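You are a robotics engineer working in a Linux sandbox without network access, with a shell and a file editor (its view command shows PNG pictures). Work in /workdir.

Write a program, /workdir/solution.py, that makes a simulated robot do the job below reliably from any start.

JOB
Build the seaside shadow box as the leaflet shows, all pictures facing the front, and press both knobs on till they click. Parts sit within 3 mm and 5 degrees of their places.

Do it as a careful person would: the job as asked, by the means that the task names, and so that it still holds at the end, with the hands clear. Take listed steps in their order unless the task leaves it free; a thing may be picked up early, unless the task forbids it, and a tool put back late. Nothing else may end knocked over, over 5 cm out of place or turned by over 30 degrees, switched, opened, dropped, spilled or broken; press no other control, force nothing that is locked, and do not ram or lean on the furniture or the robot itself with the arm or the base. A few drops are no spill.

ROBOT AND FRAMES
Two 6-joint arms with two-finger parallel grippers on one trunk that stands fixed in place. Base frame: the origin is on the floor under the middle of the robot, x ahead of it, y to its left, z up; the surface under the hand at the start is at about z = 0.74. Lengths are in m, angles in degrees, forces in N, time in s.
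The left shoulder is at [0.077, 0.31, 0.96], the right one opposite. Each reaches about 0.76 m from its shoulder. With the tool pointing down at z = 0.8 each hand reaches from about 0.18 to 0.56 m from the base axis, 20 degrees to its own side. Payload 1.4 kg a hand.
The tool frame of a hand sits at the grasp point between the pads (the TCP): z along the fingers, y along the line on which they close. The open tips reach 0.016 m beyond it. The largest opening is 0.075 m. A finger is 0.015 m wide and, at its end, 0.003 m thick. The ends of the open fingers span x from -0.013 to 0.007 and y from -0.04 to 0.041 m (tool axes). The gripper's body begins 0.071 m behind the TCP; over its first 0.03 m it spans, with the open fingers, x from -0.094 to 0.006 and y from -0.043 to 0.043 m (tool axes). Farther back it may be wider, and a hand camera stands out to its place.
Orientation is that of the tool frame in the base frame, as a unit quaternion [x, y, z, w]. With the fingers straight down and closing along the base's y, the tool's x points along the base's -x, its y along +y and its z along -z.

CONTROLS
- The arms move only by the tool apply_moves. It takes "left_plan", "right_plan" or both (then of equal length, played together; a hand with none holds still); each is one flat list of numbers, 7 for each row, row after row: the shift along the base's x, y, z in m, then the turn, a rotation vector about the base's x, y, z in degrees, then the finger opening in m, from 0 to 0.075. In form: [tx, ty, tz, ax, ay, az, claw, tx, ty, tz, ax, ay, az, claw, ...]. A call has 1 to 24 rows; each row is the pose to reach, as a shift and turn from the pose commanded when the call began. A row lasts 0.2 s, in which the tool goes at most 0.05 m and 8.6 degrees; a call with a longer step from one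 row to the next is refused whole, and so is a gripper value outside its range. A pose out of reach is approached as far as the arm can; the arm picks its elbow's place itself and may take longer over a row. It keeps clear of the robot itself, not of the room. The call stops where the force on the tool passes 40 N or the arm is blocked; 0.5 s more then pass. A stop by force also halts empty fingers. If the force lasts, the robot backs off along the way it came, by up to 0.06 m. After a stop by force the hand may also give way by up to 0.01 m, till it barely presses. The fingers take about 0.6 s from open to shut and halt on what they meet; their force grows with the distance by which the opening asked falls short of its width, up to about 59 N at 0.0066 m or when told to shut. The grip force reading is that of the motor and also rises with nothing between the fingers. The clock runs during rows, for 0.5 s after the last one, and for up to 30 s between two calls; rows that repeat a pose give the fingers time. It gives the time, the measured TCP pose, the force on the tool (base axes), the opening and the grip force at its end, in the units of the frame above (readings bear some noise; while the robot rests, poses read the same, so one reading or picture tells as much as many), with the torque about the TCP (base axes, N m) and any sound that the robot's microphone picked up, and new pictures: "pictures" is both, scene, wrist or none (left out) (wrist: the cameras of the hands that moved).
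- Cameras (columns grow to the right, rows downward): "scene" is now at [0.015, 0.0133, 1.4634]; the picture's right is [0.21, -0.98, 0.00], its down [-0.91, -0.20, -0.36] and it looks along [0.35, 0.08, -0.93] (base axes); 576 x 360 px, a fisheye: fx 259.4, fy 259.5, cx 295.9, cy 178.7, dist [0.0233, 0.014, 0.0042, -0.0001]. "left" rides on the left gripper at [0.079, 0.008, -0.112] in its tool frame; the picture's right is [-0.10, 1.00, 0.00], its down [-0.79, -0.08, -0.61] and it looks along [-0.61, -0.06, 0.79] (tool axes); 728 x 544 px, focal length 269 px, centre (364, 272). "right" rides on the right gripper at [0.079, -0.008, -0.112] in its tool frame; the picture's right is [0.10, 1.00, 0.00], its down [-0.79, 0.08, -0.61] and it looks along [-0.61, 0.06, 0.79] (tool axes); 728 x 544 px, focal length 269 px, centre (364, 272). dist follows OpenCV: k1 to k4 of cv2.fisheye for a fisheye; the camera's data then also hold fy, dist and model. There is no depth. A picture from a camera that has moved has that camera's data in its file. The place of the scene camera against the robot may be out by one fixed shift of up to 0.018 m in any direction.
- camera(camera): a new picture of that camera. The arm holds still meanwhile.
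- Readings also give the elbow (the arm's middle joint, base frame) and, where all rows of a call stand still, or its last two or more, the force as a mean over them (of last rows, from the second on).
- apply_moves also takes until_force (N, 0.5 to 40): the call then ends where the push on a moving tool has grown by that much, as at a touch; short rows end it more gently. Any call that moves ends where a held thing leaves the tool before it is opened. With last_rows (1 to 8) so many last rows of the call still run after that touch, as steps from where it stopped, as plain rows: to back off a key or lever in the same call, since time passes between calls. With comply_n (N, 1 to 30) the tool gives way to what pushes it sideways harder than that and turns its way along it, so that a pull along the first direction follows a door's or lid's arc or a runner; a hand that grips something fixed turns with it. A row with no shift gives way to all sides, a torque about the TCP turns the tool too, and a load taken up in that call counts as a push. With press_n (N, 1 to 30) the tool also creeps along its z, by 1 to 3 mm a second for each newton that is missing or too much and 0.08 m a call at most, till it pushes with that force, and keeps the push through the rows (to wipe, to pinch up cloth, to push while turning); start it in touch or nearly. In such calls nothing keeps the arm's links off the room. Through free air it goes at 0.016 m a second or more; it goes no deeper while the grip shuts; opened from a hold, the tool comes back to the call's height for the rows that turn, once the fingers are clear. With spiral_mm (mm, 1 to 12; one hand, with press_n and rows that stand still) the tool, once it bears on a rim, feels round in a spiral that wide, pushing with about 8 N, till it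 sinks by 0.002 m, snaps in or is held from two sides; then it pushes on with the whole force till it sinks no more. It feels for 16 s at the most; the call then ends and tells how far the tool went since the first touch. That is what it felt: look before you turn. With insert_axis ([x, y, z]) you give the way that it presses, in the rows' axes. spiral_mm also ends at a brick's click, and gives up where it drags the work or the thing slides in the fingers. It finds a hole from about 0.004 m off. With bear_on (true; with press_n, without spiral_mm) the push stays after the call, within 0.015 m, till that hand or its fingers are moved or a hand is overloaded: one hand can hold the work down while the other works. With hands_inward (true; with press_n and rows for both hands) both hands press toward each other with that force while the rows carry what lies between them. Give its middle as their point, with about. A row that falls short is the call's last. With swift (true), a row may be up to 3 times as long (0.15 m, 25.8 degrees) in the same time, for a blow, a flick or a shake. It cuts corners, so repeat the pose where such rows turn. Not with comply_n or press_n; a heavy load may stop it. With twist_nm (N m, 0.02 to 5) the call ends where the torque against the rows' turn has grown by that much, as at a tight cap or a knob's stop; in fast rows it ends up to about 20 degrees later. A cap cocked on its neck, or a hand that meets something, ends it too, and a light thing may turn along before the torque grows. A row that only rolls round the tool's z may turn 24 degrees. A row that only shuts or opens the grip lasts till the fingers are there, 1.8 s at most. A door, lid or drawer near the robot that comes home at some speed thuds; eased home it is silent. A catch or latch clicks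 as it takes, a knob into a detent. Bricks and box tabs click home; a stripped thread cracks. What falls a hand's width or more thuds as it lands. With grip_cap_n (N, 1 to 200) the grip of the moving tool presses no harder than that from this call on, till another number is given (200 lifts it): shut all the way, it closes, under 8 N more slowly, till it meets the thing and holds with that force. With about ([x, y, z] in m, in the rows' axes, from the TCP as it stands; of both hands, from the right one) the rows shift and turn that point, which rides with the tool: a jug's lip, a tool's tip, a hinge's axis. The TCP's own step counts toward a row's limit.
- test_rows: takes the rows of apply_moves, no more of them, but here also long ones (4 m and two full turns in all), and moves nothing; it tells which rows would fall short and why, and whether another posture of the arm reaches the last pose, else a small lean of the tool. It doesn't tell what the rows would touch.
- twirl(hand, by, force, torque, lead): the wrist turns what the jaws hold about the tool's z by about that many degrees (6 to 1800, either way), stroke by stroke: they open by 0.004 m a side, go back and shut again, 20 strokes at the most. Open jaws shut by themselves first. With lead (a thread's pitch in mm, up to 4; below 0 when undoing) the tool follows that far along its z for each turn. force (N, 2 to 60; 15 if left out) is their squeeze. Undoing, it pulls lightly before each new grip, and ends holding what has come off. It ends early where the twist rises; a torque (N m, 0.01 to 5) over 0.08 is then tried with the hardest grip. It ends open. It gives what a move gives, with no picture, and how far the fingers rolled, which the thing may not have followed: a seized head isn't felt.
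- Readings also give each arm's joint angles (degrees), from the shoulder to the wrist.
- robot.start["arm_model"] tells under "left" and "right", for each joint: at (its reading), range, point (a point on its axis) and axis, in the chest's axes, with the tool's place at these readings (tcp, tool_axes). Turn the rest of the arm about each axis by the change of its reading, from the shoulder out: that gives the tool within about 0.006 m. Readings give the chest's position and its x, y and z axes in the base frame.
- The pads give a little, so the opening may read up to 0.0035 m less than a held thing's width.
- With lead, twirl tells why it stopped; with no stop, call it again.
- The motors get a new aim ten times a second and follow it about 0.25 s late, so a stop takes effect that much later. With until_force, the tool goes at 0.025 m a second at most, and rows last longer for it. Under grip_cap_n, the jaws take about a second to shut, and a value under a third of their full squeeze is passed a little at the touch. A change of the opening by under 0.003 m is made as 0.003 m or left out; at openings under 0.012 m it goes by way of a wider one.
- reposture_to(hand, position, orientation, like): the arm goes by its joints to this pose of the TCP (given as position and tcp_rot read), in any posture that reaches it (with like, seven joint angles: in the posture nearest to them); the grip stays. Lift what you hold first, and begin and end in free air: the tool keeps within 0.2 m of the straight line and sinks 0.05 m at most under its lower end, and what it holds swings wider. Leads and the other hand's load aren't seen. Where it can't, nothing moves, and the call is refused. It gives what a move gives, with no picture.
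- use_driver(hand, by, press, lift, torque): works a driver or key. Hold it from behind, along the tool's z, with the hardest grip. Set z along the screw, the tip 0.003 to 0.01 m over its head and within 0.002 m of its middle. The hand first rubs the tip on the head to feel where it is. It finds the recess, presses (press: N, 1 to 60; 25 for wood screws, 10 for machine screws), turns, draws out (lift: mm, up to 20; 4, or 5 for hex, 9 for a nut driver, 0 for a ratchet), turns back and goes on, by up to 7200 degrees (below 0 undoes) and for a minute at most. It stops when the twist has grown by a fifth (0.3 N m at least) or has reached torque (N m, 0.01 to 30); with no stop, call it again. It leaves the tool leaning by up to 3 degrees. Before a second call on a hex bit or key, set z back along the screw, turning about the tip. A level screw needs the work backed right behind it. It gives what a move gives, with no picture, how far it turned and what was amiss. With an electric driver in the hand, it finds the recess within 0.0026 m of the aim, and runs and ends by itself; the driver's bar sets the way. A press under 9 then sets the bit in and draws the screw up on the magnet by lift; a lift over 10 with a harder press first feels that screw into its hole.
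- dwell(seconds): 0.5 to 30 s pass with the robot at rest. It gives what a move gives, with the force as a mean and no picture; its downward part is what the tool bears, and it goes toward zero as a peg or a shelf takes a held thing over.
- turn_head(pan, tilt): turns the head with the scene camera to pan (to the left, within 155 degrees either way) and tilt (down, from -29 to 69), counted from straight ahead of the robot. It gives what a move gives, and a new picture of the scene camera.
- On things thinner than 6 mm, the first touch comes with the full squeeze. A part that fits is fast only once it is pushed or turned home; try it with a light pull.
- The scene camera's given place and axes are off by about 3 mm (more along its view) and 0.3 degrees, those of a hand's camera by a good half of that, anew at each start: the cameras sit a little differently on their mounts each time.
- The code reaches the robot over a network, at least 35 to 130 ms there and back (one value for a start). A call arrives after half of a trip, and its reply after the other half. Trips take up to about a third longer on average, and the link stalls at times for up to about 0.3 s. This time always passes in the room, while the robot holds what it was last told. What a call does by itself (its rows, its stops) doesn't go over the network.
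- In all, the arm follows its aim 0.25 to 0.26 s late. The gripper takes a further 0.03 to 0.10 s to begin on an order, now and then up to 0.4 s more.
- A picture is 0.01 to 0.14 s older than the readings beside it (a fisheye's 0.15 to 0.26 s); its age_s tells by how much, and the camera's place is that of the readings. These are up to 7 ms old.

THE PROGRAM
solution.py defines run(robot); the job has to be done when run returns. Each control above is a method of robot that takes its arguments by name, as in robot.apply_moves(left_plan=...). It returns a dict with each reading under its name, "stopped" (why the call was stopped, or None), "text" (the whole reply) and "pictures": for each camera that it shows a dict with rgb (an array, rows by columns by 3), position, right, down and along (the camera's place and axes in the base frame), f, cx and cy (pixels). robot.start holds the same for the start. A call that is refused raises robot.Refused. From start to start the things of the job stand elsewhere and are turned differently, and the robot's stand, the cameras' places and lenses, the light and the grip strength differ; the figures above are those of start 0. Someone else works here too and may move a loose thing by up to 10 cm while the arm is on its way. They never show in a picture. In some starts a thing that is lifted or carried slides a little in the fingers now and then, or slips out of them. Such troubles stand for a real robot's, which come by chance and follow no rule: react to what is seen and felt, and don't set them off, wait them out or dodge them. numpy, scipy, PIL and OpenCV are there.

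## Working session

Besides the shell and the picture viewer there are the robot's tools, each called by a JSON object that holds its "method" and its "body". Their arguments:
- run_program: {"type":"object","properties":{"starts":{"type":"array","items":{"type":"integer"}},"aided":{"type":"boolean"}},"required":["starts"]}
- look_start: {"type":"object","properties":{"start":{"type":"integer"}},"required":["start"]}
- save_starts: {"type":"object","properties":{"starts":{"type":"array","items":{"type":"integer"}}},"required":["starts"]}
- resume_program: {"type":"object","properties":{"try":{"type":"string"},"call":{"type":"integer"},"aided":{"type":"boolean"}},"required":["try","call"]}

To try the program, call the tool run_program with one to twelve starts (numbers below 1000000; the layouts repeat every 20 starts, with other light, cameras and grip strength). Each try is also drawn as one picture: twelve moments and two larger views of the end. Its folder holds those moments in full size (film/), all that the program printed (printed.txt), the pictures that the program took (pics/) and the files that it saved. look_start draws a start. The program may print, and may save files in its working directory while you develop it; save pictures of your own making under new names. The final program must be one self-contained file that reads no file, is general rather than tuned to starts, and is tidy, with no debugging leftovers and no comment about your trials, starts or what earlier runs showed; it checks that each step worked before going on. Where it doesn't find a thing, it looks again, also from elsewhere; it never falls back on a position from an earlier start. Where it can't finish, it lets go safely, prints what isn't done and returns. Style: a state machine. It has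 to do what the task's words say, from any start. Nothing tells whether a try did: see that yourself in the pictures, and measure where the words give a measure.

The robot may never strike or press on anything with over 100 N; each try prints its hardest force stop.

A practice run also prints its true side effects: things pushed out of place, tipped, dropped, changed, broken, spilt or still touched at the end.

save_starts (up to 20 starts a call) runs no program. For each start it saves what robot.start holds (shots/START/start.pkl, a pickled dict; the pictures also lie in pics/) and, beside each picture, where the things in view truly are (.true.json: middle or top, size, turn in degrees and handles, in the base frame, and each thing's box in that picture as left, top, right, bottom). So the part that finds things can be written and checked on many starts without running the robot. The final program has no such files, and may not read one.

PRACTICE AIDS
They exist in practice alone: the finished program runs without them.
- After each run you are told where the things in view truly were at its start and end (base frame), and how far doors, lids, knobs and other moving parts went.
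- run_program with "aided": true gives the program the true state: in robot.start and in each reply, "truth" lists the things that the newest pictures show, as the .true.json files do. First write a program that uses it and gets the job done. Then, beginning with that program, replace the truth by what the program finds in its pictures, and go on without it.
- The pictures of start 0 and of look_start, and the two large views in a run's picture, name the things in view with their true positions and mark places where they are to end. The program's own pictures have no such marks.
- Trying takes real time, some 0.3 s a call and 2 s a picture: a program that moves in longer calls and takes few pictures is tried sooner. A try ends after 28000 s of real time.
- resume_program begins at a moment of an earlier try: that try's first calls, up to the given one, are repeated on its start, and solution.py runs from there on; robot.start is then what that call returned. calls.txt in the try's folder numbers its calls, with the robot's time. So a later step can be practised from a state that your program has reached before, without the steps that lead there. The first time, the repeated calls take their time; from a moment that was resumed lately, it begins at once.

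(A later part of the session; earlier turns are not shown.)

```bash
cd /workdir && cat src/00_head.py src/10_geometry.py src/15_chain.py src/40_parts.py
```

```text
"""Builds the seaside shadow box with two soft arms, guided by the hand cameras."""
import contextlib
import itertools
import operator

import cv2
import numpy as np
from scipy.spatial.transform import Rotation

# ---------------------------------------------------------------------------
# Poses (4 x 4 matrices; lengths in m, angles in degrees unless said otherwise)
# ---------------------------------------------------------------------------
MM = 0.001
by_first = operator.itemgetter(0)


def rotation(vector):
    """Rotation matrix of a rotation vector in radians."""
    return cv2.Rodrigues(np.asarray(vector, float))[0]


def rotation_vector(matrix):
    """Rotation vector, in radians, of a rotation matrix."""
    return Rotation.from_matrix(matrix[:3, :3]).as_rotvec()


def pose(position=(0, 0, 0), matrix=None):
    result = np.eye(4)
    result[:3, 3] = position
    if matrix is not None:
        result[:3, :3] = matrix
    return result


def shift(x=0.0, y=0.0, z=0.0):
    return pose((x, y, z))


def turn(axis, degrees):
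    return pose(matrix=rotation(np.radians(degrees) * np.eye(3)["xyz".index(axis)]))


def inverse(T):
    return pose(-T[:3, :3].T @ T[:3, 3], T[:3, :3].T)


def apply(T, points):
    return np.asarray(points, float) @ T[:3, :3].T + T[:3, 3]


def nudge(step):
    """The pose of a small step: three shifts, then a rotation vector in radians."""
    return pose(step[:3], rotation(step[3:]))


def step_of(T):
    return np.r_[T[:3, 3], rotation_vector(T)]


def cross_matrix(v):
    return np.array([[0, -v[2], v[1]], [v[2], 0, -v[0]], [-v[1], v[0], 0.0]])


def adjoint(T):
    """Carries a small step from the frame T into the frame that T is given in."""
    result = np.zeros((6, 6))
    result[:3, :3] = result[3:, 3:] = T[:3, :3]
    result[:3, 3:] = cross_matrix(T[:3, 3]) @ T[:3, :3]
    return result


def heading(T):
    return np.degrees(np.arctan2(T[1, 0], T[0, 0]))


def tilt(T):
    return np.degrees(np.arccos(np.clip(T[2, 2], -1, 1)))


def wrap(degrees, period=360):
    return (degrees + period / 2) % period - period / 2


def blend(A, B, share):
    """The pose that share of the way from A to B."""
    arc = rotation_vector(B[:3, :3] @ A[:3, :3].T)
    return pose(A[:3, 3] + share * (B[:3, 3] - A[:3, 3]), rotation(share * arc) @ A[:3, :3])


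def gap(A, B):
    """Distance (m) and angle (degrees) between two poses."""
    return (np.linalg.norm(A[:3, 3] - B[:3, 3]),
            np.degrees(np.linalg.norm(rotation_vector(A[:3, :3].T @ B[:3, :3]))))


def within(A, B, distance, degrees):
    return np.less(gap(A, B), (distance, degrees)).all()


# ---------------------------------------------------------------------------
# Arm kinematics
# ---------------------------------------------------------------------------
JOINTS = [0, 1, 3, 4, 5, 6]


def spins(axis, radians):
    """Rotation matrices about one axis, one for each angle."""
    K = cross_matrix(axis)
    radians = np.asarray(radians)[..., None, None]
    return np.eye(3) + np.sin(radians) * K + (1 - np.cos(radians)) * (K @ K)


def swing(axis, a, b):
    """The angle about the axis, in radians, that takes direction a toward direction b."""
    return np.arctan2(np.cross(a, b) @ axis, (a * b).sum(-1) - (a @ axis) * (b @ axis))


class Chain:
    """One arm: a swivel, three parallel hinges, and a wrist whose two axes meet."""

    def __init__(self, start, side):
        model, chest = start["arm_model"][side], pose(start["chest position"], np.array(start["chest axes"]).T)
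        self.rest, self.limits = np.array(model["at"])[JOINTS], np.array(model["range"])[JOINTS]
        self.points = apply(chest, model["point"])[JOINTS]
        self.axes = np.array(model["axis"])[JOINTS] @ chest[:3, :3].T
        self.axes /= np.linalg.norm(self.axes, axis=1)[:, None]
        self.tool = chest @ pose(model["tcp"], Rotation.from_matrix(np.array(model["tool_axes"]).T).as_matrix())
        self.wrist = self.points[5] + self.axes[5] * ((self.points[4] - self.points[5]) @ self.axes[5])

    def forward(self, angles):
        """The tool's pose, each joint's place, and the tool's step (own frame) for a radian of each joint."""
        T, places, axes = np.eye(4), [], []
        for point, axis, angle in zip(self.points, self.axes, np.radians(angles - self.rest)):
            places.append(apply(T, point))
            axes.append(T[:3, :3] @ axis)
            R = rotation(axis * angle)
            T = T @ pose(point - R @ point, R)
        T, places, axes = T @ self.tool, np.array(places), np.array(axes)
        return T, places, np.vstack([(np.cross(axes, T[:3, 3] - places) @ T[:3, :3]).T, (axes @ T[:3, :3]).T])

    def solve(self, poses, offsets=0.0):
        """Joint angles (less offsets) for tool poses, and the degrees to spare (below 0: out of reach)."""
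        poses = np.asarray(poses)
        swivel, hinge, _, _, bend, roll = self.axes
        base, shoulder, elbow, knuckle = self.points[:4]
        wrist = poses[..., :3, :3] @ apply(inverse(self.tool), self.wrist) + poses[..., :3, 3] - base
        first = swing(swivel, self.wrist - base, wrist)
        back = spins(swivel, -first)
        rest = back @ poses[..., :3, :3] @ self.tool[:3, :3].T
        pointing = rest @ roll
        a, b = hinge @ roll, hinge @ np.cross(bend, roll)
        fifth = np.sign(b) * (np.arcsin(np.clip(pointing @ hinge, -1, 1)) - np.arcsin(a))
        pitch = swing(hinge, spins(bend, fifth) @ roll, pointing)
        sixth = swing(roll, bend, spins(bend, -fifth) @ spins(hinge, -pitch) @ rest @ bend)
        span = (back @ wrist[..., None])[..., 0] + base - spins(hinge, pitch) @ (self.wrist - knuckle) - shoulder
        upper, fore = elbow - shoulder, knuckle - elbow
        sizes = np.linalg.norm(upper), np.linalg.norm(fore)
        cosine = ((span ** 2).sum(-1) - sizes[0] ** 2 - sizes[1] ** 2) / (2 * sizes[0] * sizes[1])
        third = np.arccos(np.clip(cosine, -1, 1)) - swing(hinge, upper, fore)
        second = swing(hinge, upper + spins(hinge, third) @ fore, span)
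        angles = np.stack([first, second, third, pitch - second - third, fifth, sixth], -1)
        middle = self.limits.mean(1)
        angles = middle + wrap(self.rest + np.degrees(angles) - offsets - middle)
        spare = np.minimum(angles - self.limits[:, 0], self.limits[:, 1] - angles).min(-1)
        return angles, np.minimum(spare, (0.97 - cosine) * 100)


# ---------------------------------------------------------------------------
# The kit. Every part has x to the right, y to the back and z up from its foot (mm).
# ---------------------------------------------------------------------------
TABLE_Z = 0.74
BOARD_TOP, FLOOR_TOP, POST_TOP, PIN_TOP, LID_THICKNESS, SOCKET_DEPTH = 7.0, 12.0, 103.0, 118.5, 5.8, 8.6
PINS = (np.array([-80.5, -54.5]), np.array([80.5, 54.5]))

TABLE_COLOUR, SAND, SEA, BEECH = (200, 172, 130), (200, 182, 124), (72, 142, 190), (205, 172, 122)
WALNUT, WALNUT_TOP, PLYWOOD, SLATE = (128, 82, 54), (158, 110, 80), (165, 118, 88), (104, 108, 112)
WHITE, RED, YELLOW, GREEN = (235, 230, 222), (180, 42, 44), (220, 175, 45), (80, 150, 70)
PALE_BLUE, TEAL, NAVY, CHARCOAL = (170, 205, 225), (85, 165, 165), (35, 85, 150), (62, 62, 64)


def rectangle(x0, x1, z0, z1):
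    return [(x0, z0), (x1, z0), (x1, z1), (x0, z1)]


def stroke(a, b, width):
    a, b = np.array(a, float), np.array(b, float)
    side = np.array([b[1] - a[1], a[0] - b[0]]) * width / 2 / np.linalg.norm(b - a)
    return [a - side, b - side, b + side, a + side]


def plate(pieces, paint=(), edge=PLYWOOD, back=BEECH):
    """A 4 mm plate from convex (outline, colour) pieces, with painted shapes on its front."""
    mesh = Mesh()
    for outline, colour in pieces:
        mesh.loft([(x, -2, z) for x, z in outline], [(x, 2, z) for x, z in outline], edge, (colour, back or colour))
    for layer, (outline, colour) in enumerate(paint):
        for side in (-1, 1)[:1 if back else 2]:
            mesh.face([(x, side * (2.02 + 0.002 * layer), z) for x, z in outline], colour, (0, side, 0))
    return mesh


def tab(length, colour=PLYWOOD, height=9.5):
    return rectangle(-length / 2, length / 2, 0, height), colour


def breakers(length, count, top, drop, colour, foam, tab_length):
    width = length / count
    arc = [(width / 2 * s, top - drop * s * s) for s in np.linspace(1, -1, 7)]
    pieces, paint = [tab(tab_length)], []
    for middle in (np.arange(count) - (count - 1) / 2) * width:
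        foot = [(middle - width / 2, 9.5), (middle + width / 2, 9.5)]
        pieces.append((foot + [(middle + x, z) for x, z in arc], foam))
        paint.append((foot + [(middle + x, z - 2.6) for x, z in arc], colour))
    return plate(pieces, paint)


def huts_mesh():
    pieces, paint = [tab(30)], []
    for x, colour in ((-20, RED), (0, YELLOW), (20, GREEN)):
        foot = [(x - 10, 9.5), (x + 10, 9.5)]
        pieces.append((foot + [(x + 10, 35.7), (x, 45), (x - 10, 35.7)], WHITE))
        paint += [(foot + [(x + 10, 33.2), (x, 42.3), (x - 10, 33.2)], colour),
                  (rectangle(x - 4.2, x + 4.2, 13.2, 32), WHITE), (disc(x, 37.8, 2.1, 8), WHITE)]
    return plate(pieces, paint)


def boat_mesh():
    return plate([tab(18, (45, 110, 160), 21.5), ([(-15, 21.5), (15, 21.5), (22, 31.5), (-22, 31.5)], RED),
                  ([(-20.5, 31.5), (21, 31.5), (11, 47), (-10.6, 47)], WHITE),
                  ([(-10.6, 47), (11, 47), (1, 62), (-1, 62)], WHITE)],
                 [([(-17, 33.5), (-2, 33.5), (-2, 58)], YELLOW), (rectangle(-1, 1, 31.5, 62), WALNUT),
                  ([(-18.5, 27.2), (18.5, 27.2), (19.5, 29), (-19.5, 29)], WHITE)])


def pier_mesh():
    return plate([tab(38), (rectangle(-34, 34, 9.5, 44), (105, 165, 195)), (rectangle(-28, -2, 44, 54), WHITE),
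                  ([(-30, 54), (0, 54), (-9, 61), (-21, 61)], GREEN)],
                 [(rectangle(-34, 34, 40, 44), WALNUT)]
                 + [(rectangle(x - 1.2, x + 1.2, 9.5, 40), WALNUT) for x in range(-30, 31, 10)]
                 + [(rectangle(x - 1.5, x + 1.5, 46, 52), (35, 55, 90)) for x in (-24, -18, -12, -6)])


def lighthouse_mesh():
    def band(z0, z1):
        a, b = (10.3 - (z - 25) * 4 / 45 for z in (z0, z1))
        return [(-a, z0), (a, z0), (b, z1), (-b, z1)]

    return plate([tab(22), ([(-18, 9.5), (18, 9.5), (16, 20), (11, 25), (-12, 25), (-17, 21)], (105, 95, 88)),
                  (band(25, 70), RED), (rectangle(-8.3, 8.3, 70, 73), (35, 32, 30)),
                  (rectangle(-5, 5, 73, 79.7), YELLOW), ([(-6.8, 79.7), (6.8, 79.7), (0, 87)], RED)],
                 [(band(z0, z1), WHITE) for z0, z1 in ((25, 31.7), (39.5, 46.7), (54.5, 61.7))])


def wheel_mesh():
    cabins = disc(0, 58, 23.5, 12)
    return plate([tab(26), (disc(0, 58, 29, 24), PALE_BLUE),
                  ([(-19.7, 9.5), (19.7, 9.5), (10.5, 31.5), (-10.5, 31.5)], PALE_BLUE)],
                 [(stroke((0, 58), (x, 9.5), 2.5), (70, 82, 92)) for x in (-16, 16)]
                 + [(disc(x, z, 3.7, 10), (RED, YELLOW, (125, 75, 165))[k % 3]) for k, (x, z) in enumerate(cabins)]
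                 + [(disc(0, 58, 3, 10), RED)])


def side_mesh():
    return plate([(rectangle(-50, 50, 0, 90), WHITE)],
                 [(rectangle(x, x + 8, 0, 90), TEAL) for x in range(-44, 44, 16)], WHITE, None)


def sky_mesh():
    return plate([(rectangle(-76, 76, 0, 90), (125, 180, 230))],
                 [(rectangle(-76, 76, 0, 30.5), (50, 115, 170)), (disc(15, 73, 9), (245, 210, 70))], BEECH, BEECH)


def pane_mesh():
    """Only the border that is printed on both faces is drawn; through the glass it looks dark."""
    border = [rectangle(-76, -66, 0, 90), rectangle(66, 76, 0, 90), rectangle(-66, 66, 83.2, 90),
              rectangle(-66, 66, 0, 4.6)]
    border += [[(66 * s, z), (62.8 * s, z), (66 * s, z + rise)] for s in (-1, 1) for z, rise in ((4.6, 3.2), (83.2, -3.2))]
    mesh = Mesh().fill([(-76, -2, 0), (76, 2, 90)])
    for outline, side in itertools.product(border, (-1, 1)):
        corners = [(x, 2 * side, z) for x, z in outline]
        mesh.face(corners, (215, 210, 208), (0, side, 0)).face(corners, (105, 110, 110), (0, -side, 0))
    return mesh


def add_socket(mesh, x, y, z, length, height, colour, floor, slot=4.7, wall=3.0, lead=1.0):
    def ring(grow, level):
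        a, b = (length + slot - 4) / 2 + grow, slot / 2 + grow
        return np.array([(u, v, level) for u, v in rectangle(x - a, x + a, y - b, y + b)])

    rings = [ring(wall, z), ring(wall, z + height), ring(lead, z + height), ring(0, z + height - 1.5 * lead),
             ring(0, z + 0.05)]
    up = np.array([0, 0, 1])
    for k, outward in enumerate(np.array([(-1, 0, 0), (0, -1, 0), (1, 0, 0), (0, 1, 0)])):
        for a, b, facing, shade in zip(rings, rings[1:], (outward, up, up, -outward), (0.6, 1, 0.92, 0.42)):
            mesh.face([a[k - 1], a[k], b[k], b[k - 1]], colour, facing, shade)
    mesh.face(rings[-1], floor, up, 0.7).fill(np.vstack(rings))


def post_mesh():
    """A corner post with its two grooves; its outer corner is at the origin."""
    mesh, neck = Mesh(), POST_TOP - 1.5
    pillars = ((-11.6, 0, -11.6, 0, (1, 0, 1, 0)), (-16, -7.9, -16, -7.9, (0, 1, 0, 1)),
               (-16, -11.6, -3.3, 0, (0, 0, 1, 0)), (-3.3, 0, -16, -11.6, (1, 0, 0, 0)))
    for x0, x1, y0, y1, grooved in pillars:
        low = rectangle(x0, x1, y0, y1)
        high = rectangle(*(np.array([x0, x1, y0, y1]) + 1.2 * np.array(grooved) * (1, -1, 1, -1)))
        for k, (outward, side) in enumerate((((-1, 0, 0), 0), ((0, -1, 0), 2), ((1, 0, 0), 1), ((0, 1, 0), 3))):
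            a, b = low[k - 1], low[k]
            mesh.face([(*a, FLOOR_TOP), (*b, FLOOR_TOP), (*b, neck), (*a, neck)], WALNUT, outward,
                      0.25 if grooved[side] else None)
            mesh.face([(*a, neck), (*b, neck), (*high[k], POST_TOP), (*high[k - 1], POST_TOP)], WALNUT, outward)
        mesh.face([(*corner, POST_TOP) for corner in high], WALNUT_TOP, (0, 0, 1))
    return mesh.fill([(-16, -16, FLOOR_TOP), (0, 0, POST_TOP)])


# For each cutout: its mesh, the length of its tab, its holder on the board, its socket in the box,
# the height to which the fingertips reach down, and where along it they may pinch.
CUTOUTS = {
    "surf": (breakers(128, 7, 25, 4.5, (165, 205, 200), WHITE, 60), 60, (-62, -105), (0, -36), 12.5, (-18, 0, 18)),
    "beach huts": (huts_mesh(), 30, (85, -105), (-36, -17), 27, (0,)),
    "boat": (boat_mesh(), 18, (85, -50), (38, -17), 32, (0,)),
    "wave": (breakers(132, 6, 36, 4.5, NAVY, (130, 170, 215), 76), 76, (-62, -50), (0, 1), 19, (-11, 0, 5, 11)),
    "pier": (pier_mesh(), 38, (-75, 10), (-32, 19), 37, (-12,)),
    "lighthouse": (lighthouse_mesh(), 22, (95, 10), (48, 21), 54, (0,)),
    "big wheel": (wheel_mesh(), 26, (15, 10), (4, 37), 60, (0,)),
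}
SIDE_HOLDERS, SKY_HOLDER, PANE_HOLDER, RAILS = ((66, 85), (-66, 85)), (-30, 115), (-30, 60), (-108, 48)
HOLDER_DEPTH = 12.0


def box_mesh():
    mesh, post = Mesh().block((-88, 88), (-62, 62), (0, FLOOR_TOP), WALNUT, SAND), post_mesh()
    mesh.face([(x, -62.1, z) for x, z in rectangle(-28, 28, 1, 11)], (190, 145, 50), (0, -1, 0))
    for x, y in rectangle(-1, 1, -1, 1):
        mesh.add(post, pose((88 * x * MM, 62 * y * MM, 0), np.diag([x, y, 1.0])))
    for x, y in PINS:
        mesh.drum(x, y, (POST_TOP, PIN_TOP - 2), (3, 3), BEECH, False).drum(x, y, (PIN_TOP - 2, PIN_TOP), (3, 1.8), BEECH)
    for name, (_, length, _, (x, y), _, _) in CUTOUTS.items():
        add_socket(mesh, x, y, FLOOR_TOP, length, SOCKET_DEPTH,
                   (205, 185, 130) if name in ("surf", "beach huts") else SEA, (120, 105, 80))
    return mesh


def board_mesh(holders, rails=()):
    mesh = Mesh().block((-140, 140), (-140, 140), (0, BOARD_TOP), CHARCOAL, SLATE)
    for (x, y), length, depth in holders:
        add_socket(mesh, x, y, BOARD_TOP, length, depth, BEECH, CHARCOAL)
    for x in rails:
        mesh.block((x - 4, x + 4), (-100, -20), (BOARD_TOP, 15.5), BEECH)
    return mesh


def lid_mesh():
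    mesh, top = Mesh(), LID_THICKNESS
    for s in (-1, 1):
        mesh.block((-88, 88), (44 * s, 62 * s), (0, top), WALNUT, WALNUT_TOP)
        mesh.block((68 * s, 88 * s), (-44, 44), (0, top), WALNUT, WALNUT_TOP)
        mesh.block((70 * s, 83.3 * s), (-7, 7), (top, 17), WALNUT)
    for x, y in PINS:
        mesh.face([(*corner, top + 0.05) for corner in disc(x, y, 3.5)], (50, 34, 24), (0, 0, 1))
    return mesh.block((-83, 83), (-7, 7), (17, 27.3), WALNUT, WALNUT_TOP)


def knob_mesh():
    return Mesh().drum(0, 0, (0, 14.3), (9, 9), RED, False).drum(0, 0, (14.3, 17), (9, 6.6), (195, 52, 54))


def leaflet_mesh():
    """The leaflet on its easel, with its title and pictures as plain patches."""
    patches = [(rectangle(-182, -20, 272, 284), (130, 128, 126)), (rectangle(-143, -58, 18, 80), (140, 112, 95)),
               (rectangle(52, 148, 14, 80), (155, 118, 70))]
    patches += [(rectangle(x - 29, x + 29, z, z + 46), (178, 170, 160)) for x in (-150, -50, 50, 150) for z in (102, 186)]
    sheet = plate([(rectangle(-210, 210, 0, 297), WHITE)], patches, WHITE, WHITE)
    return Mesh().add(sheet, turn("x", -30) @ shift(y=2 * MM)).block((-210, 210), (6, 185), (0, 4), WHITE)


# ---------------------------------------------------------------------------
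# The hand, in the tool frame (mm)
# ---------------------------------------------------------------------------
FINGER_TIP = 16 * MM
# Up the finger: height, far edge, thickness.
FINGER_PROFILE = np.array([(15.7, -3.8, 2.8), (9.2, -12, 3.9), (-0.8, -21.6, 5.5), (-12.8, -31.5, 7.9),
                           (-25.8, -44.5, 13.3), (-34, -55, 16.6), (-41, -67, 19.5), (-46.5, -80, 21.7),
                           (-50.5, -94, 23.4), (-61, -94, 26)])
MIRROR = pose(matrix=np.diag([1.0, -1.0, 1.0]))
DOWN = pose(matrix=np.diag([-1.0, 1.0, -1.0]))


def finger_rings(heights):
    rings = []
    for z in heights:
        far, thick = (np.interp(-z, -FINGER_PROFILE[:, 0], FINGER_PROFILE[:, k]) for k in (1, 2))
        inner = (15.7 - z) * 0.038
        rings.append([(far, inner, z), (6.6, inner, z), (6.6, thick, z), (far, 0.2 * inner + 0.8 * thick, z)])
    return np.array(rings)


def finger_mesh():
    mesh, rings = Mesh(), finger_rings(FINGER_PROFILE[:, 0])
    for lower, upper in zip(rings, rings[1:]):
        mesh.loft(lower, upper, (50, 50, 52))
    mesh.shades = [1.0] * len(mesh.shades)
    return mesh


FINGER = finger_mesh()
CARRIAGE = Mesh().block((-94, 8), (-28, 29), (-72, -53), CHARCOAL)
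PALM = (Mesh().block((-94, 7), (-50, 50), (-100, -62), CHARCOAL).drum(-44, 0, (-200, -100), (34, 34), CHARCOAL)
        .block((69, 89), (-16, 16), (-140, -124), CHARCOAL))


def hand_items(T, width):
    jaws = T @ shift(y=width / 2), T @ MIRROR @ shift(y=width / 2)
    return [(mesh, jaw) for mesh in (FINGER, CARRIAGE) for jaw in jaws] + [(PALM, T)]


def finger_probes():
    """Points on a finger's outer face, and closely along its far edge, which overhangs what is pinched."""
    rings = finger_rings(np.arange(15.7, -62, -7.0))
    edge = finger_rings(np.interp(np.linspace(0, 8, 21), range(10), FINGER_PROFILE[:, 0]))
    return np.vstack([rings[:, 2] + share * (rings[:, 3] - rings[:, 2]) for share in (0, 0.33, 0.67)]
                     + [edge[:, 0], edge[:, 3], (edge[:, 0] + edge[:, 3])[10:] / 2])


FINGER_PROBES = finger_probes()


def hand_probes(width):
    """Balls (x, y, z, radius in m) that outline the hand with its camera."""
    outer = FINGER_PROBES + (0, width / 2 / MM, 0)
    fingers = np.c_[np.vstack([outer, outer * (1, -1, 1)]), np.zeros(2 * len(outer))]
    body = [(x, y, -74, 12) for x in np.linspace(-82, -5, 6) for y in np.linspace(-36, 36, 5)]
    wrist = [(-44, 0, -115, 40), (-44, 0, -165, 45), (20, 0, -122, 8), (45, 0, -120, 8), (82, 0, -117, 22)]
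    return np.vstack([fingers, body, wrist]) * MM
```

```bash
cd /workdir && cat src/20_render.py src/30_track.py src/50_belief.py
```

```text
# ---------------------------------------------------------------------------
# Meshes and a small renderer
# ---------------------------------------------------------------------------
class Mesh:
    """Convex, flat-coloured faces, and the boxes that bound them. Sizes are given in mm and kept in m."""

    def __init__(self):
        self.faces, self.colours, self.normals, self.shades, self.solids = [], [], [], [], []

    def fill(self, corners):
        low, high = np.min(corners, 0) * MM, np.max(corners, 0) * MM
        self.solids.append((shift(*(low + high) / 2), (high - low) / 2))
        return self

    def face(self, corners, colour, outward, shade=None):
        corners = np.array(corners, float) * MM
        normal = np.cross(corners - corners.mean(0), np.roll(corners, -1, 0) - corners.mean(0)).sum(0)
        size = np.linalg.norm(normal)
        if size > 1e-12:
            self.faces.append(corners)
            self.normals.append(normal / size * (1 if normal @ outward >= 0 else -1))
            self.colours.append(colour)
            self.shades.append(np.nan if shade is None else shade)
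        return self

    def loft(self, first, second, colour, ends=(True, True)):
        """The convex solid between two rings of corners. An end may have a colour of its own."""
        first, second = np.array(first, float), np.array(second, float)
        middle = (first.mean(0) + second.mean(0)) / 2
        for k in range(len(first)):
            quad = np.array([first[k - 1], first[k], second[k], second[k - 1]])
            self.face(quad, colour, quad.mean(0) - middle)
        for ring, end in zip((first, second), ends):
            if end:
                self.face(ring, colour if end is True else end, ring.mean(0) - middle)
        return self.fill(np.vstack([first, second]))

    def block(self, xs, ys, zs, colour, top=True):
        ring = [(xs[0], ys[0]), (xs[1], ys[0]), (xs[1], ys[1]), (xs[0], ys[1])]
        return self.loft([(x, y, zs[0]) for x, y in ring], [(x, y, zs[1]) for x, y in ring], colour, (True, top))

    def drum(self, x, y, zs, radii, colour, top=True):
        rings = [[(x + u, y + v, z) for u, v in disc(0, 0, r)] for z, r in zip(zs, radii)]
        return self.loft(*rings, colour, (False, top))

    def add(self, other, T=np.eye(4)):
        self.faces += [apply(T, face) for face in other.faces]
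        self.normals += [T[:3, :3] @ normal for normal in other.normals]
        self.colours += other.colours
        self.shades += other.shades
        self.solids += [(T @ middle, half) for middle, half in other.solids]
        return self

    def skin(self, spacing=0.016):
        """Points on the outsides of the bounding boxes."""
        points = []
        for middle, half in self.solids:
            grid = np.stack(np.meshgrid(*(np.linspace(-h, h, 2 + int(2 * h / spacing)) for h in half)), -1)
            points.append(apply(middle, grid[(np.abs(grid) > half - 1e-9).sum(-1) >= 2]))
        return np.vstack(points)

    def footprint(self):
        """The corners of the rectangle on which the mesh stands."""
        low, high = self.packed().corners.min(0), self.corners.max(0)
        return np.array([(low[0], low[1], 0), (high[0], low[1], 0), (high[0], high[1], 0), (low[0], high[1], 0)])

    def packed(self):
        if getattr(self, "count", None) != len(self.faces):
            self.count = len(self.faces)
            self.corners = np.vstack(self.faces)
            self.starts = np.cumsum([0] + [len(face) for face in self.faces])
            self.table = np.array(self.normals), np.array(self.colours, float), np.array(self.shades)
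        return self


def disc(x, y, radius, count=16):
    angles = np.arange(count) * 2 * np.pi / count
    return np.c_[x + radius * np.cos(angles), y + radius * np.sin(angles)]


class Lens:
    """A pinhole camera's focal length, centre and picture size, in pixels."""

    def __init__(self, f, cx, cy, width, height):
        self.f, self.cx, self.cy, self.width, self.height = f, cx, cy, width, height

    def project(self, points):
        points = np.atleast_2d(points)
        return points[:, :2] / np.maximum(points[:, 2:], 1e-3) * self.f + (self.cx, self.cy)

    def rays(self, pixels):
        pixels = np.atleast_2d(pixels)
        return np.c_[(pixels - (self.cx, self.cy)) / self.f, np.ones(len(pixels))]

    def scaled(self, factor):
        return Lens(self.f * factor, (self.cx + 0.5) * factor - 0.5, (self.cy + 0.5) * factor - 0.5,
                    int(self.width * factor), int(self.height * factor))

    def cropped(self, x0, y0, x1, y1):
        return Lens(self.f, self.cx - x0, self.cy - y0, x1 - x0, y1 - y0)


def clip_near(corners, near=0.012):
    kept = []
    for a, b in zip(corners, np.roll(corners, -1, 0)):
        if a[2] >= near:
            kept.append(a)
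        if (a[2] >= near) != (b[2] >= near):
            kept.append(a + (b - a) * (near - a[2]) / (b[2] - a[2]))
    return np.array(kept)


def render(items, camera, lens, fine=2):
    """Draws (mesh, pose) items from a camera pose, fine times oversampled.

    Gives the colour picture, and for each of its pixels the nearest item within it
    (-1 for the table) and that item's inverse depth.
    """
    big = lens.scaled(fine)
    nearness = np.zeros((big.height, big.width), np.float32)
    index = np.zeros(nearness.shape, np.int32)
    xs = ((np.arange(big.width) - big.cx) / big.f).astype(np.float32)
    ys = ((np.arange(big.height) - big.cy) / big.f).astype(np.float32)
    palette, owners = [np.array([TABLE_COLOUR], float)], [-1]
    to_camera = inverse(camera)
    for number, (mesh, T) in enumerate(items):
        normals, colours, shades = mesh.packed().table
        upward = np.clip(normals @ T[2, :3], 0, 1)
        palette.append(colours * np.where(np.isnan(shades), 0.66 + 0.34 * upward, shades)[:, None])
        local = to_camera @ T
        points = apply(local, mesh.corners)
        normals = normals @ local[:3, :3].T
        firsts = mesh.starts[:-1]
        offsets = (normals * points[firsts]).sum(1)
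        pixels = big.project(points)
        low, high = np.minimum.reduceat(pixels, firsts), np.maximum.reduceat(pixels, firsts)
        closest = np.minimum.reduceat(points[:, 2], firsts)
        inside = (high >= 0).all(1) & (low < (big.width, big.height)).all(1)
        ahead = np.maximum.reduceat(points[:, 2], firsts) > 0.012
        for k in np.flatnonzero((offsets < -1e-6) & ahead & (inside | (closest < 0.012))):
            span = slice(mesh.starts[k], mesh.starts[k + 1])
            outline = pixels[span] if closest[k] >= 0.012 else big.project(clip_near(points[span]))
            x0, y0 = np.maximum(np.ceil(outline.min(0)), 0).astype(int)
            x1, y1 = np.minimum(np.floor(outline.max(0)) + 1, (big.width, big.height)).astype(int)
            if x1 <= x0 or y1 <= y0:
                continue
            following = np.concatenate([outline[1:], outline[:1]])
            rise = following[:, 1] - outline[:, 1]
            along = (np.arange(y0, y1)[:, None] - outline[:, 1]) / np.where(rise == 0, 1e-12, rise)
            crossing = outline[:, 0] + along * (following[:, 0] - outline[:, 0])
            met = (along >= 0) & (along <= 1)
            left = np.where(met, crossing, 1e9).min(1).astype(np.float32)[:, None]
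            right = np.where(met, crossing, -1e9).max(1).astype(np.float32)[:, None]
            columns = np.arange(x0, x1, dtype=np.float32)
            a, b, c = (normals[k] / offsets[k]).astype(np.float32)
            here = (a * xs[x0:x1] + c) + (b * ys[y0:y1])[:, None]
            window = nearness[y0:y1, x0:x1]
            wins = (columns >= left) & (columns <= right) & (here > window)
            np.copyto(window, here, where=wins)
            np.copyto(index[y0:y1, x0:x1], len(owners) + k, where=wins)
        owners += [number] * len(offsets)
    size = (lens.width, lens.height)
    colour = cv2.resize(np.take(np.vstack(palette).astype(np.uint8), index, 0), size, interpolation=cv2.INTER_AREA)
    middle = slice(fine // 2, None, fine)
    return colour, np.take(np.array(owners, np.int16), index[middle, middle]), nearness[middle, middle]


# ---------------------------------------------------------------------------
# Comparing a rendered view with a real picture
# ---------------------------------------------------------------------------
CHANNELS = np.array([[0.33, 0.45, 0.22], [1.5, -1.5, 0.0], [-0.6, -0.6, 1.2]], np.float32)


def features(rgb, blur=0.7):
    """Log brightness and two log colour ratios: steps in them hardly depend on the light."""
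    return cv2.transform(np.log(cv2.GaussianBlur(rgb.astype(np.float32), (0, 0), blur) + 14), CHANNELS)


def gradients(image):
    return (cv2.Sobel(image, cv2.CV_32F, 1, 0, scale=0.125), cv2.Sobel(image, cv2.CV_32F, 0, 1, scale=0.125))


def sample(image, x, y):
    return cv2.remap(image, x.astype(np.float32), y.astype(np.float32), cv2.INTER_LINEAR,
                     borderMode=cv2.BORDER_REPLICATE)


class Picture:
    """A pinhole picture, with its features at full, half and quarter size."""

    def __init__(self, rgb, lens):
        self.rgb, self.lens, self.levels = rgb, lens, {}

    def level(self, shrink):
        if shrink not in self.levels:
            lens = self.lens.scaled(1 / shrink)
            whole = self.rgb[:lens.height * shrink, :lens.width * shrink]
            small = cv2.resize(whole, (lens.width, lens.height), interpolation=cv2.INTER_AREA)
            self.levels[shrink] = lens, features(small)
        return self.levels[shrink]


def camera_pose(shot):
    axes = np.array([shot["right"], shot["down"], shot["along"]]).T
    return pose(shot["position"], Rotation.from_matrix(axes).as_matrix())


def hand_picture(shot):
    height, width = shot["rgb"].shape[:2]
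    return Picture(shot["rgb"], Lens(shot["f"], shot["cx"] - 0.5, shot["cy"] - 0.5, width, height))


def overhead_picture(shot):
    """The fisheye's picture as a pinhole camera in its place would take it, looking straight down; and that pose."""
    lens = Lens(320, 340, 400, 680, 380)
    overhead = pose(shot["position"], np.array([[0, -1, 0], [-1, 0, 0], [0, 0, -1.0]]))
    pixels = np.mgrid[:lens.height, :lens.width][::-1].reshape(2, -1).T
    rays = lens.rays(pixels) @ (inverse(camera_pose(shot)) @ overhead)[:3, :3].T
    radius = np.hypot(rays[:, 0], rays[:, 1]) + 1e-9
    angle = np.arctan2(radius, rays[:, 2])
    scale = angle * np.polyval([*shot["dist"][::-1], 1], angle ** 2) / radius
    x, y = (shot[centre] - 0.5 + shot[focal] * rays[:, k] * scale
            for k, (centre, focal) in enumerate((("cx", "f"), ("cy", "fy"))))
    maps = (values.reshape(lens.height, lens.width).astype(np.float32) for values in (x, y))
    return Picture(cv2.remap(shot["rgb"], *maps, cv2.INTER_CUBIC, borderMode=cv2.BORDER_REPLICATE), lens), overhead


def window_round(items, camera, lens, margin):
    """The part of the picture in which the items lie, or None."""
    points = np.vstack([apply(inverse(camera) @ T, mesh.packed().corners) for mesh, T in items])
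    if points[:, 2].max() < 0.02:
        return None
    pixels = lens.project(points)
    x0, y0 = np.maximum(pixels.min(0) - margin, 0).astype(int)
    x1, y1 = np.minimum(pixels.max(0) + margin, (lens.width, lens.height)).astype(int)
    return (x0, y0, x1, y1) if min(x1 - x0, y1 - y0) > 8 else None


class Edges:
    """Points on the edges of a rendered view, and how well the picture matches them when shifted.

    targets are the items whose edges count, others only stand in front or behind, and
    nothing near the screens (the hand's own fingers) is used.
    """
    STEP = 0.5

    def __init__(self, picture, camera, targets, others=(), screens=(), shrink=1, reach=4, most=500):
        lens, real = picture.level(shrink)
        self.count = 0
        window = window_round(targets, camera, lens, 8)
        if window is None:
            return
        crop = lens.cropped(*window)
        colour, owner, nearness = render([*targets, *others, *screens], camera, crop, 2 if shrink < 4 else 3)
        drawn = features(colour)
        gx, gy = gradients(drawn)
        xx, xy, yy = (np.einsum("ijk,ijk->ij", a, b) for a, b in ((gx, gx), (gx, gy), (gy, gy)))
        strength = np.sqrt(xx + yy)
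        usable = strength > 0.045
        if screens:
            hidden = (owner >= len(targets) + len(others)).astype(np.uint8)
            usable &= cv2.dilate(hidden, disc_kernel(max(2, 4 // shrink))) == 0
        usable[:4] = usable[-4:] = usable[:, :4] = usable[:, -4:] = False
        v, u = np.nonzero(usable)
        if not len(u):
            return
        angle = 0.5 * np.arctan2(2 * xy[v, u], xx[v, u] - yy[v, u])
        normal = np.c_[np.cos(angle), np.sin(angle)]
        across = np.rint(normal).astype(int)
        ridge = ((strength[v, u] >= strength[v + across[:, 1], u + across[:, 0]])
                 & (strength[v, u] > strength[v - across[:, 1], u - across[:, 0]]))
        u, v, normal = u[ridge], v[ridge], normal[ridge]
        around = np.array([(0, 0), (1, 0), (-1, 0), (0, 1), (0, -1), (1, 1), (1, -1), (-1, 1), (-1, -1)])
        us, vs = u[:, None] + around[:, 0], v[:, None] + around[:, 1]
        pick = np.arange(len(u)), nearness[vs, us].argmax(1)
        item, near = owner[vs, us][pick], nearness[vs, us][pick]
        chosen = []
        for number in range(len(targets)):
            own = np.flatnonzero(item == number)
            chosen.append(own[np.random.default_rng(0).permutation(len(own))[:most]])
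        chosen = np.concatenate(chosen)
        self.count = len(chosen)
        if not self.count:
            return
        self.item, self.normal = item[chosen], normal[chosen]
        local = np.c_[u, v][chosen].astype(float)
        self.pixel = local + window[:2]
        self.point = crop.rays(local) / near[chosen, None]
        self.focal = lens.f
        self.shifts = np.arange(-reach, reach + 0.01, self.STEP)
        self._match(drawn, local, real, reach)

    def _slopes(self, image, pixels, half):
        """The change of the features across each edge, smoothed along it."""
        steps = np.arange(-half - self.STEP, half + self.STEP + 0.01, self.STEP)
        nx, ny = self.normal[:, :1], self.normal[:, 1:]
        values = sum(sample(image, pixels[:, :1] + nx * steps - ny * side, pixels[:, 1:] + ny * steps + nx * side)
                     for side in (-1.2, 0, 1.2)) / 3
        return (values[:, 2:] - values[:, :-2]) / (2 * self.STEP)

    def _match(self, drawn, local, real, reach, half=3.0):
        """Scores each shift. Where the colours agree the brightness may step the wrong way, as it does in shadows."""
        taper = np.exp(-0.5 * (np.arange(-half, half + 0.01, self.STEP) / 2.0) ** 2).astype(np.float32)
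        wanted, seen = self._slopes(drawn, local, half), self._slopes(real, self.pixel, half + reach)
        windows = np.lib.stride_tricks.sliding_window_view(seen, len(taper), 1)
        products = np.einsum("nsct,ntc->cns", windows, wanted * taper[:, None])
        light, colour = products[0], products[1] + products[2]
        product = colour + np.maximum(light, np.minimum(-0.7 * light, 2 * colour))
        energy = np.lib.stride_tricks.sliding_window_view((seen ** 2).sum(2), len(taper), 1) @ taper
        self.contrast = np.sqrt((wanted ** 2).sum(2) @ taper)
        floor = (0.22 * self.contrast[:, None]) ** 2 + 0.035 ** 2
        self.score = product / (self.contrast[:, None] * np.sqrt(energy + floor))

    def peaks(self, expected, spread):
        """For each point, the best match near the expected shift: its shift and its score."""
        rows = np.arange(self.count)
        inner = self.score[:, 1:-1]
        summit = (inner >= self.score[:, :-2]) & (inner > self.score[:, 2:])
        merit = np.where(summit, inner - 0.15 * ((self.shifts[1:-1] - expected[:, None]) / spread) ** 2, -1e9)
        best = merit.argmax(1) + 1
        before, at, after = (self.score[rows, best + k] for k in (-1, 0, 1))
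        fraction = np.clip(0.5 * (after - before) / np.maximum(2 * at - before - after, 1e-6), -1, 1)
        return self.shifts[best] + fraction * self.STEP, np.where(summit.any(1), at, 0)

    def solve(self, maps, blurs, prior, start, trusted):
        """The step that best lays the edges on the picture, given a prior (information, mean 0).

        For each target, maps holds its step in the camera's frame for a unit of each unknown,
        blurs the spread of that step which no picture removes, and trusted whether to use it.
        start is the step that the rendering already contains. Gives the whole step, the
        information that the picture adds, and each point's agreement from 0 to 1.
        """
        slopes = pixel_slopes(self.point, self.normal, self.focal)
        members = [np.flatnonzero(self.item == number) for number in range(len(maps))]
        step, expected = np.zeros(len(start)), np.zeros(self.count)
        spread = max(self.shifts[-1] * 0.6, 1.0)
        for _ in range(9):
            found, score = self.peaks(expected, spread)
            agreement = np.clip((score - 0.3) / 0.4, 0, 1) / (1 + ((found - expected) / (0.8 * spread)) ** 2) ** 2
            weighted = slopes * (0.8 * agreement * np.minimum(self.contrast / 0.3, 1))[:, None]
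            information, pull = np.zeros(prior.shape), -prior @ start
            for own, moves, blur, used in zip(members, maps, blurs, trusted):
                if used and len(own):
                    sharp = weighted[own].T @ slopes[own]
                    softened = moves.T @ np.linalg.inv(np.eye(6) + sharp @ blur)
                    information += softened @ sharp @ moves
                    pull += softened @ (weighted[own].T @ found[own])
            step = np.linalg.solve(information + prior, pull)
            expected = (slopes * (maps @ step)[self.item]).sum(1)
            spread = max(spread * 0.7, 0.9)
        return start + step, information, np.clip((score - 0.3) / 0.3, 0, 1) * (np.abs(found - expected) < 1.2)


def pixel_slopes(points, directions, focal):
    """How far points move along directions in the picture, in pixels, for a step in the camera's frame."""
    x, y, z = np.atleast_2d(points).T
    nx, ny = np.asarray(directions, float).T
    by_shift = focal * np.c_[nx / z, ny / z, -(nx * x + ny * y) / z ** 2]
    return np.c_[by_shift, np.cross(points, by_shift)]


def disc_kernel(radius):
    return cv2.getStructuringElement(cv2.MORPH_ELLIPSE, (2 * radius + 1, 2 * radius + 1))


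def direction_field(image):
    """Gradients scaled to about unit length wherever there is an edge."""
    field = np.dstack(gradients(image))
    return field / np.sqrt((field ** 2).sum(2, keepdims=True) + 0.06 ** 2)


# ---------------------------------------------------------------------------
# The belief: where everything is, and how surely (one Kalman filter)
# ---------------------------------------------------------------------------
def sigmas(mm, degrees):
    """Standard deviations of a step, from shifts in mm and turns in degrees (one for all, or one per axis)."""
    return np.r_[np.broadcast_to(mm, 3) * MM, np.radians(np.broadcast_to(degrees, 3))]


def flat(mm, degrees):
    """Standard deviations for a thing that stands on a level surface."""
    return sigmas((mm, mm, 0.1), (0.03, 0.03, degrees))


class Thing:
    """Anything with a pose against a parent (None for the base frame)."""

    def __init__(self, name, mesh, parent, local):
        self.name, self.mesh, self.parent, self.local = name, mesh, parent, local
        self.slopes, self.span = np.eye(6), None

    def pose(self):
        return self.local if self.parent is None else self.parent.pose() @ self.local

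    def item(self):
        return self.mesh, self.pose()

    def advance(self, step):
        self.local = self.local @ nudge(step)

    def rides_on(self, other):
        return self is other or (self.parent is not None and self.parent.rides_on(other))


class Joints(Thing):
    """The tool's pose as the motors read it, corrected by an offset for each joint."""

    def __init__(self, chain, shoulder):
        super().__init__("joints", None, shoulder, np.eye(4))
        self.chain, self.offsets = chain, np.zeros(6)
        self.reading, self.angles, self.places = chain.tool, chain.rest, None

    def advance(self, step):
        self.offsets = self.offsets + np.degrees(step)
        self.local, self.places, self.slopes = self.chain.forward(self.angles + self.offsets)

    def read(self, reading):
        self.reading, self.angles = reading, self.chain.solve(reading)[0]
        self.advance(np.zeros(6))


class Belief:
    """The things, and the joint covariance of a small step of each against its parent."""

    def __init__(self):
        self.things, self.spread = [], np.zeros((0, 0))

    def add(self, thing, sigma):
        size = len(self.spread)
        thing.span, self.spread = slice(size, size + 6), np.pad(self.spread, (0, 6))
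        self.things.append(thing)
        self.loosen(thing, sigma)
        return thing

    def loosen(self, thing, sigma, about=np.eye(4)):
        """The thing may have moved by so much, about a frame given in its own."""
        root = adjoint(about) * sigma
        self.spread[thing.span, thing.span] += root @ root.T

    def fade(self, thing, share, sigma):
        """Keeps only a share of what is known of the thing's step."""
        self.spread[thing.span] *= share
        self.spread[:, thing.span] *= share
        self.loosen(thing, sigma * np.sqrt(1 - share ** 2))

    def put(self, thing, parent, local, sigma):
        thing.parent, thing.local = parent, local
        self.fade(thing, 0, sigma)

    def slopes(self, thing):
        """The thing's step, in its own frame, for a unit of each unknown."""
        result, back, link = np.zeros((6, len(self.spread))), inverse(thing.pose()), thing
        while link is not None:
            result[:, link.span] = adjoint(back @ link.pose()) @ link.slopes
            link = link.parent
        return result

    def slopes_from(self, viewer, thing):
        """The thing's step against a viewer, in the viewer's frame."""
        return adjoint(inverse(viewer.pose()) @ thing.pose()) @ self.slopes(thing) - self.slopes(viewer)

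    def attach(self, thing, parent):
        """From now on the thing rides on another parent."""
        before, place = self.slopes(thing), thing.pose()
        thing.parent, thing.local = parent, place if parent is None else inverse(parent.pose()) @ place
        change = np.eye(len(self.spread))
        change[thing.span] += before - self.slopes(thing)
        self.spread = change @ self.spread @ change.T

    @contextlib.contextmanager
    def riding(self, things, carrier):
        """For a while, some loose things ride on a carrier."""
        for thing in things:
            self.attach(thing, carrier)
        try:
            yield
        finally:
            for thing in things:
                self.attach(thing, None)

    def gain(self, rows, noise):
        return self.spread @ rows.T @ np.linalg.inv(rows @ self.spread @ rows.T + np.diag(np.square(noise)))

    def tell(self, rows, surprise, noise):
        """Takes in a measurement: rows times the unknowns are surprise, give or take noise."""
        gain = self.gain(rows, noise)
        self.advance(gain @ surprise)
        self.spread = self.spread - gain @ rows @ self.spread

    def steer(self, thing, local, about, axes, sigma):
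        """The thing is now at a new pose against its parent, as far as some axes of a frame in it go."""
        rows = np.zeros((6, len(self.spread)))
        rows[:, thing.span] = adjoint(inverse(about))
        self.tell(rows[axes], step_of(inverse(thing.local @ about) @ local @ about)[axes], sigma[axes])

    def advance(self, step):
        for thing in self.things:
            thing.advance(step[thing.span])

    def state(self):
        return self.spread.copy(), [dict(vars(thing)) for thing in self.things]

    def restore(self, state):
        self.spread = state[0].copy()
        for thing, values in zip(self.things, state[1]):
            vars(thing).update(values)
```

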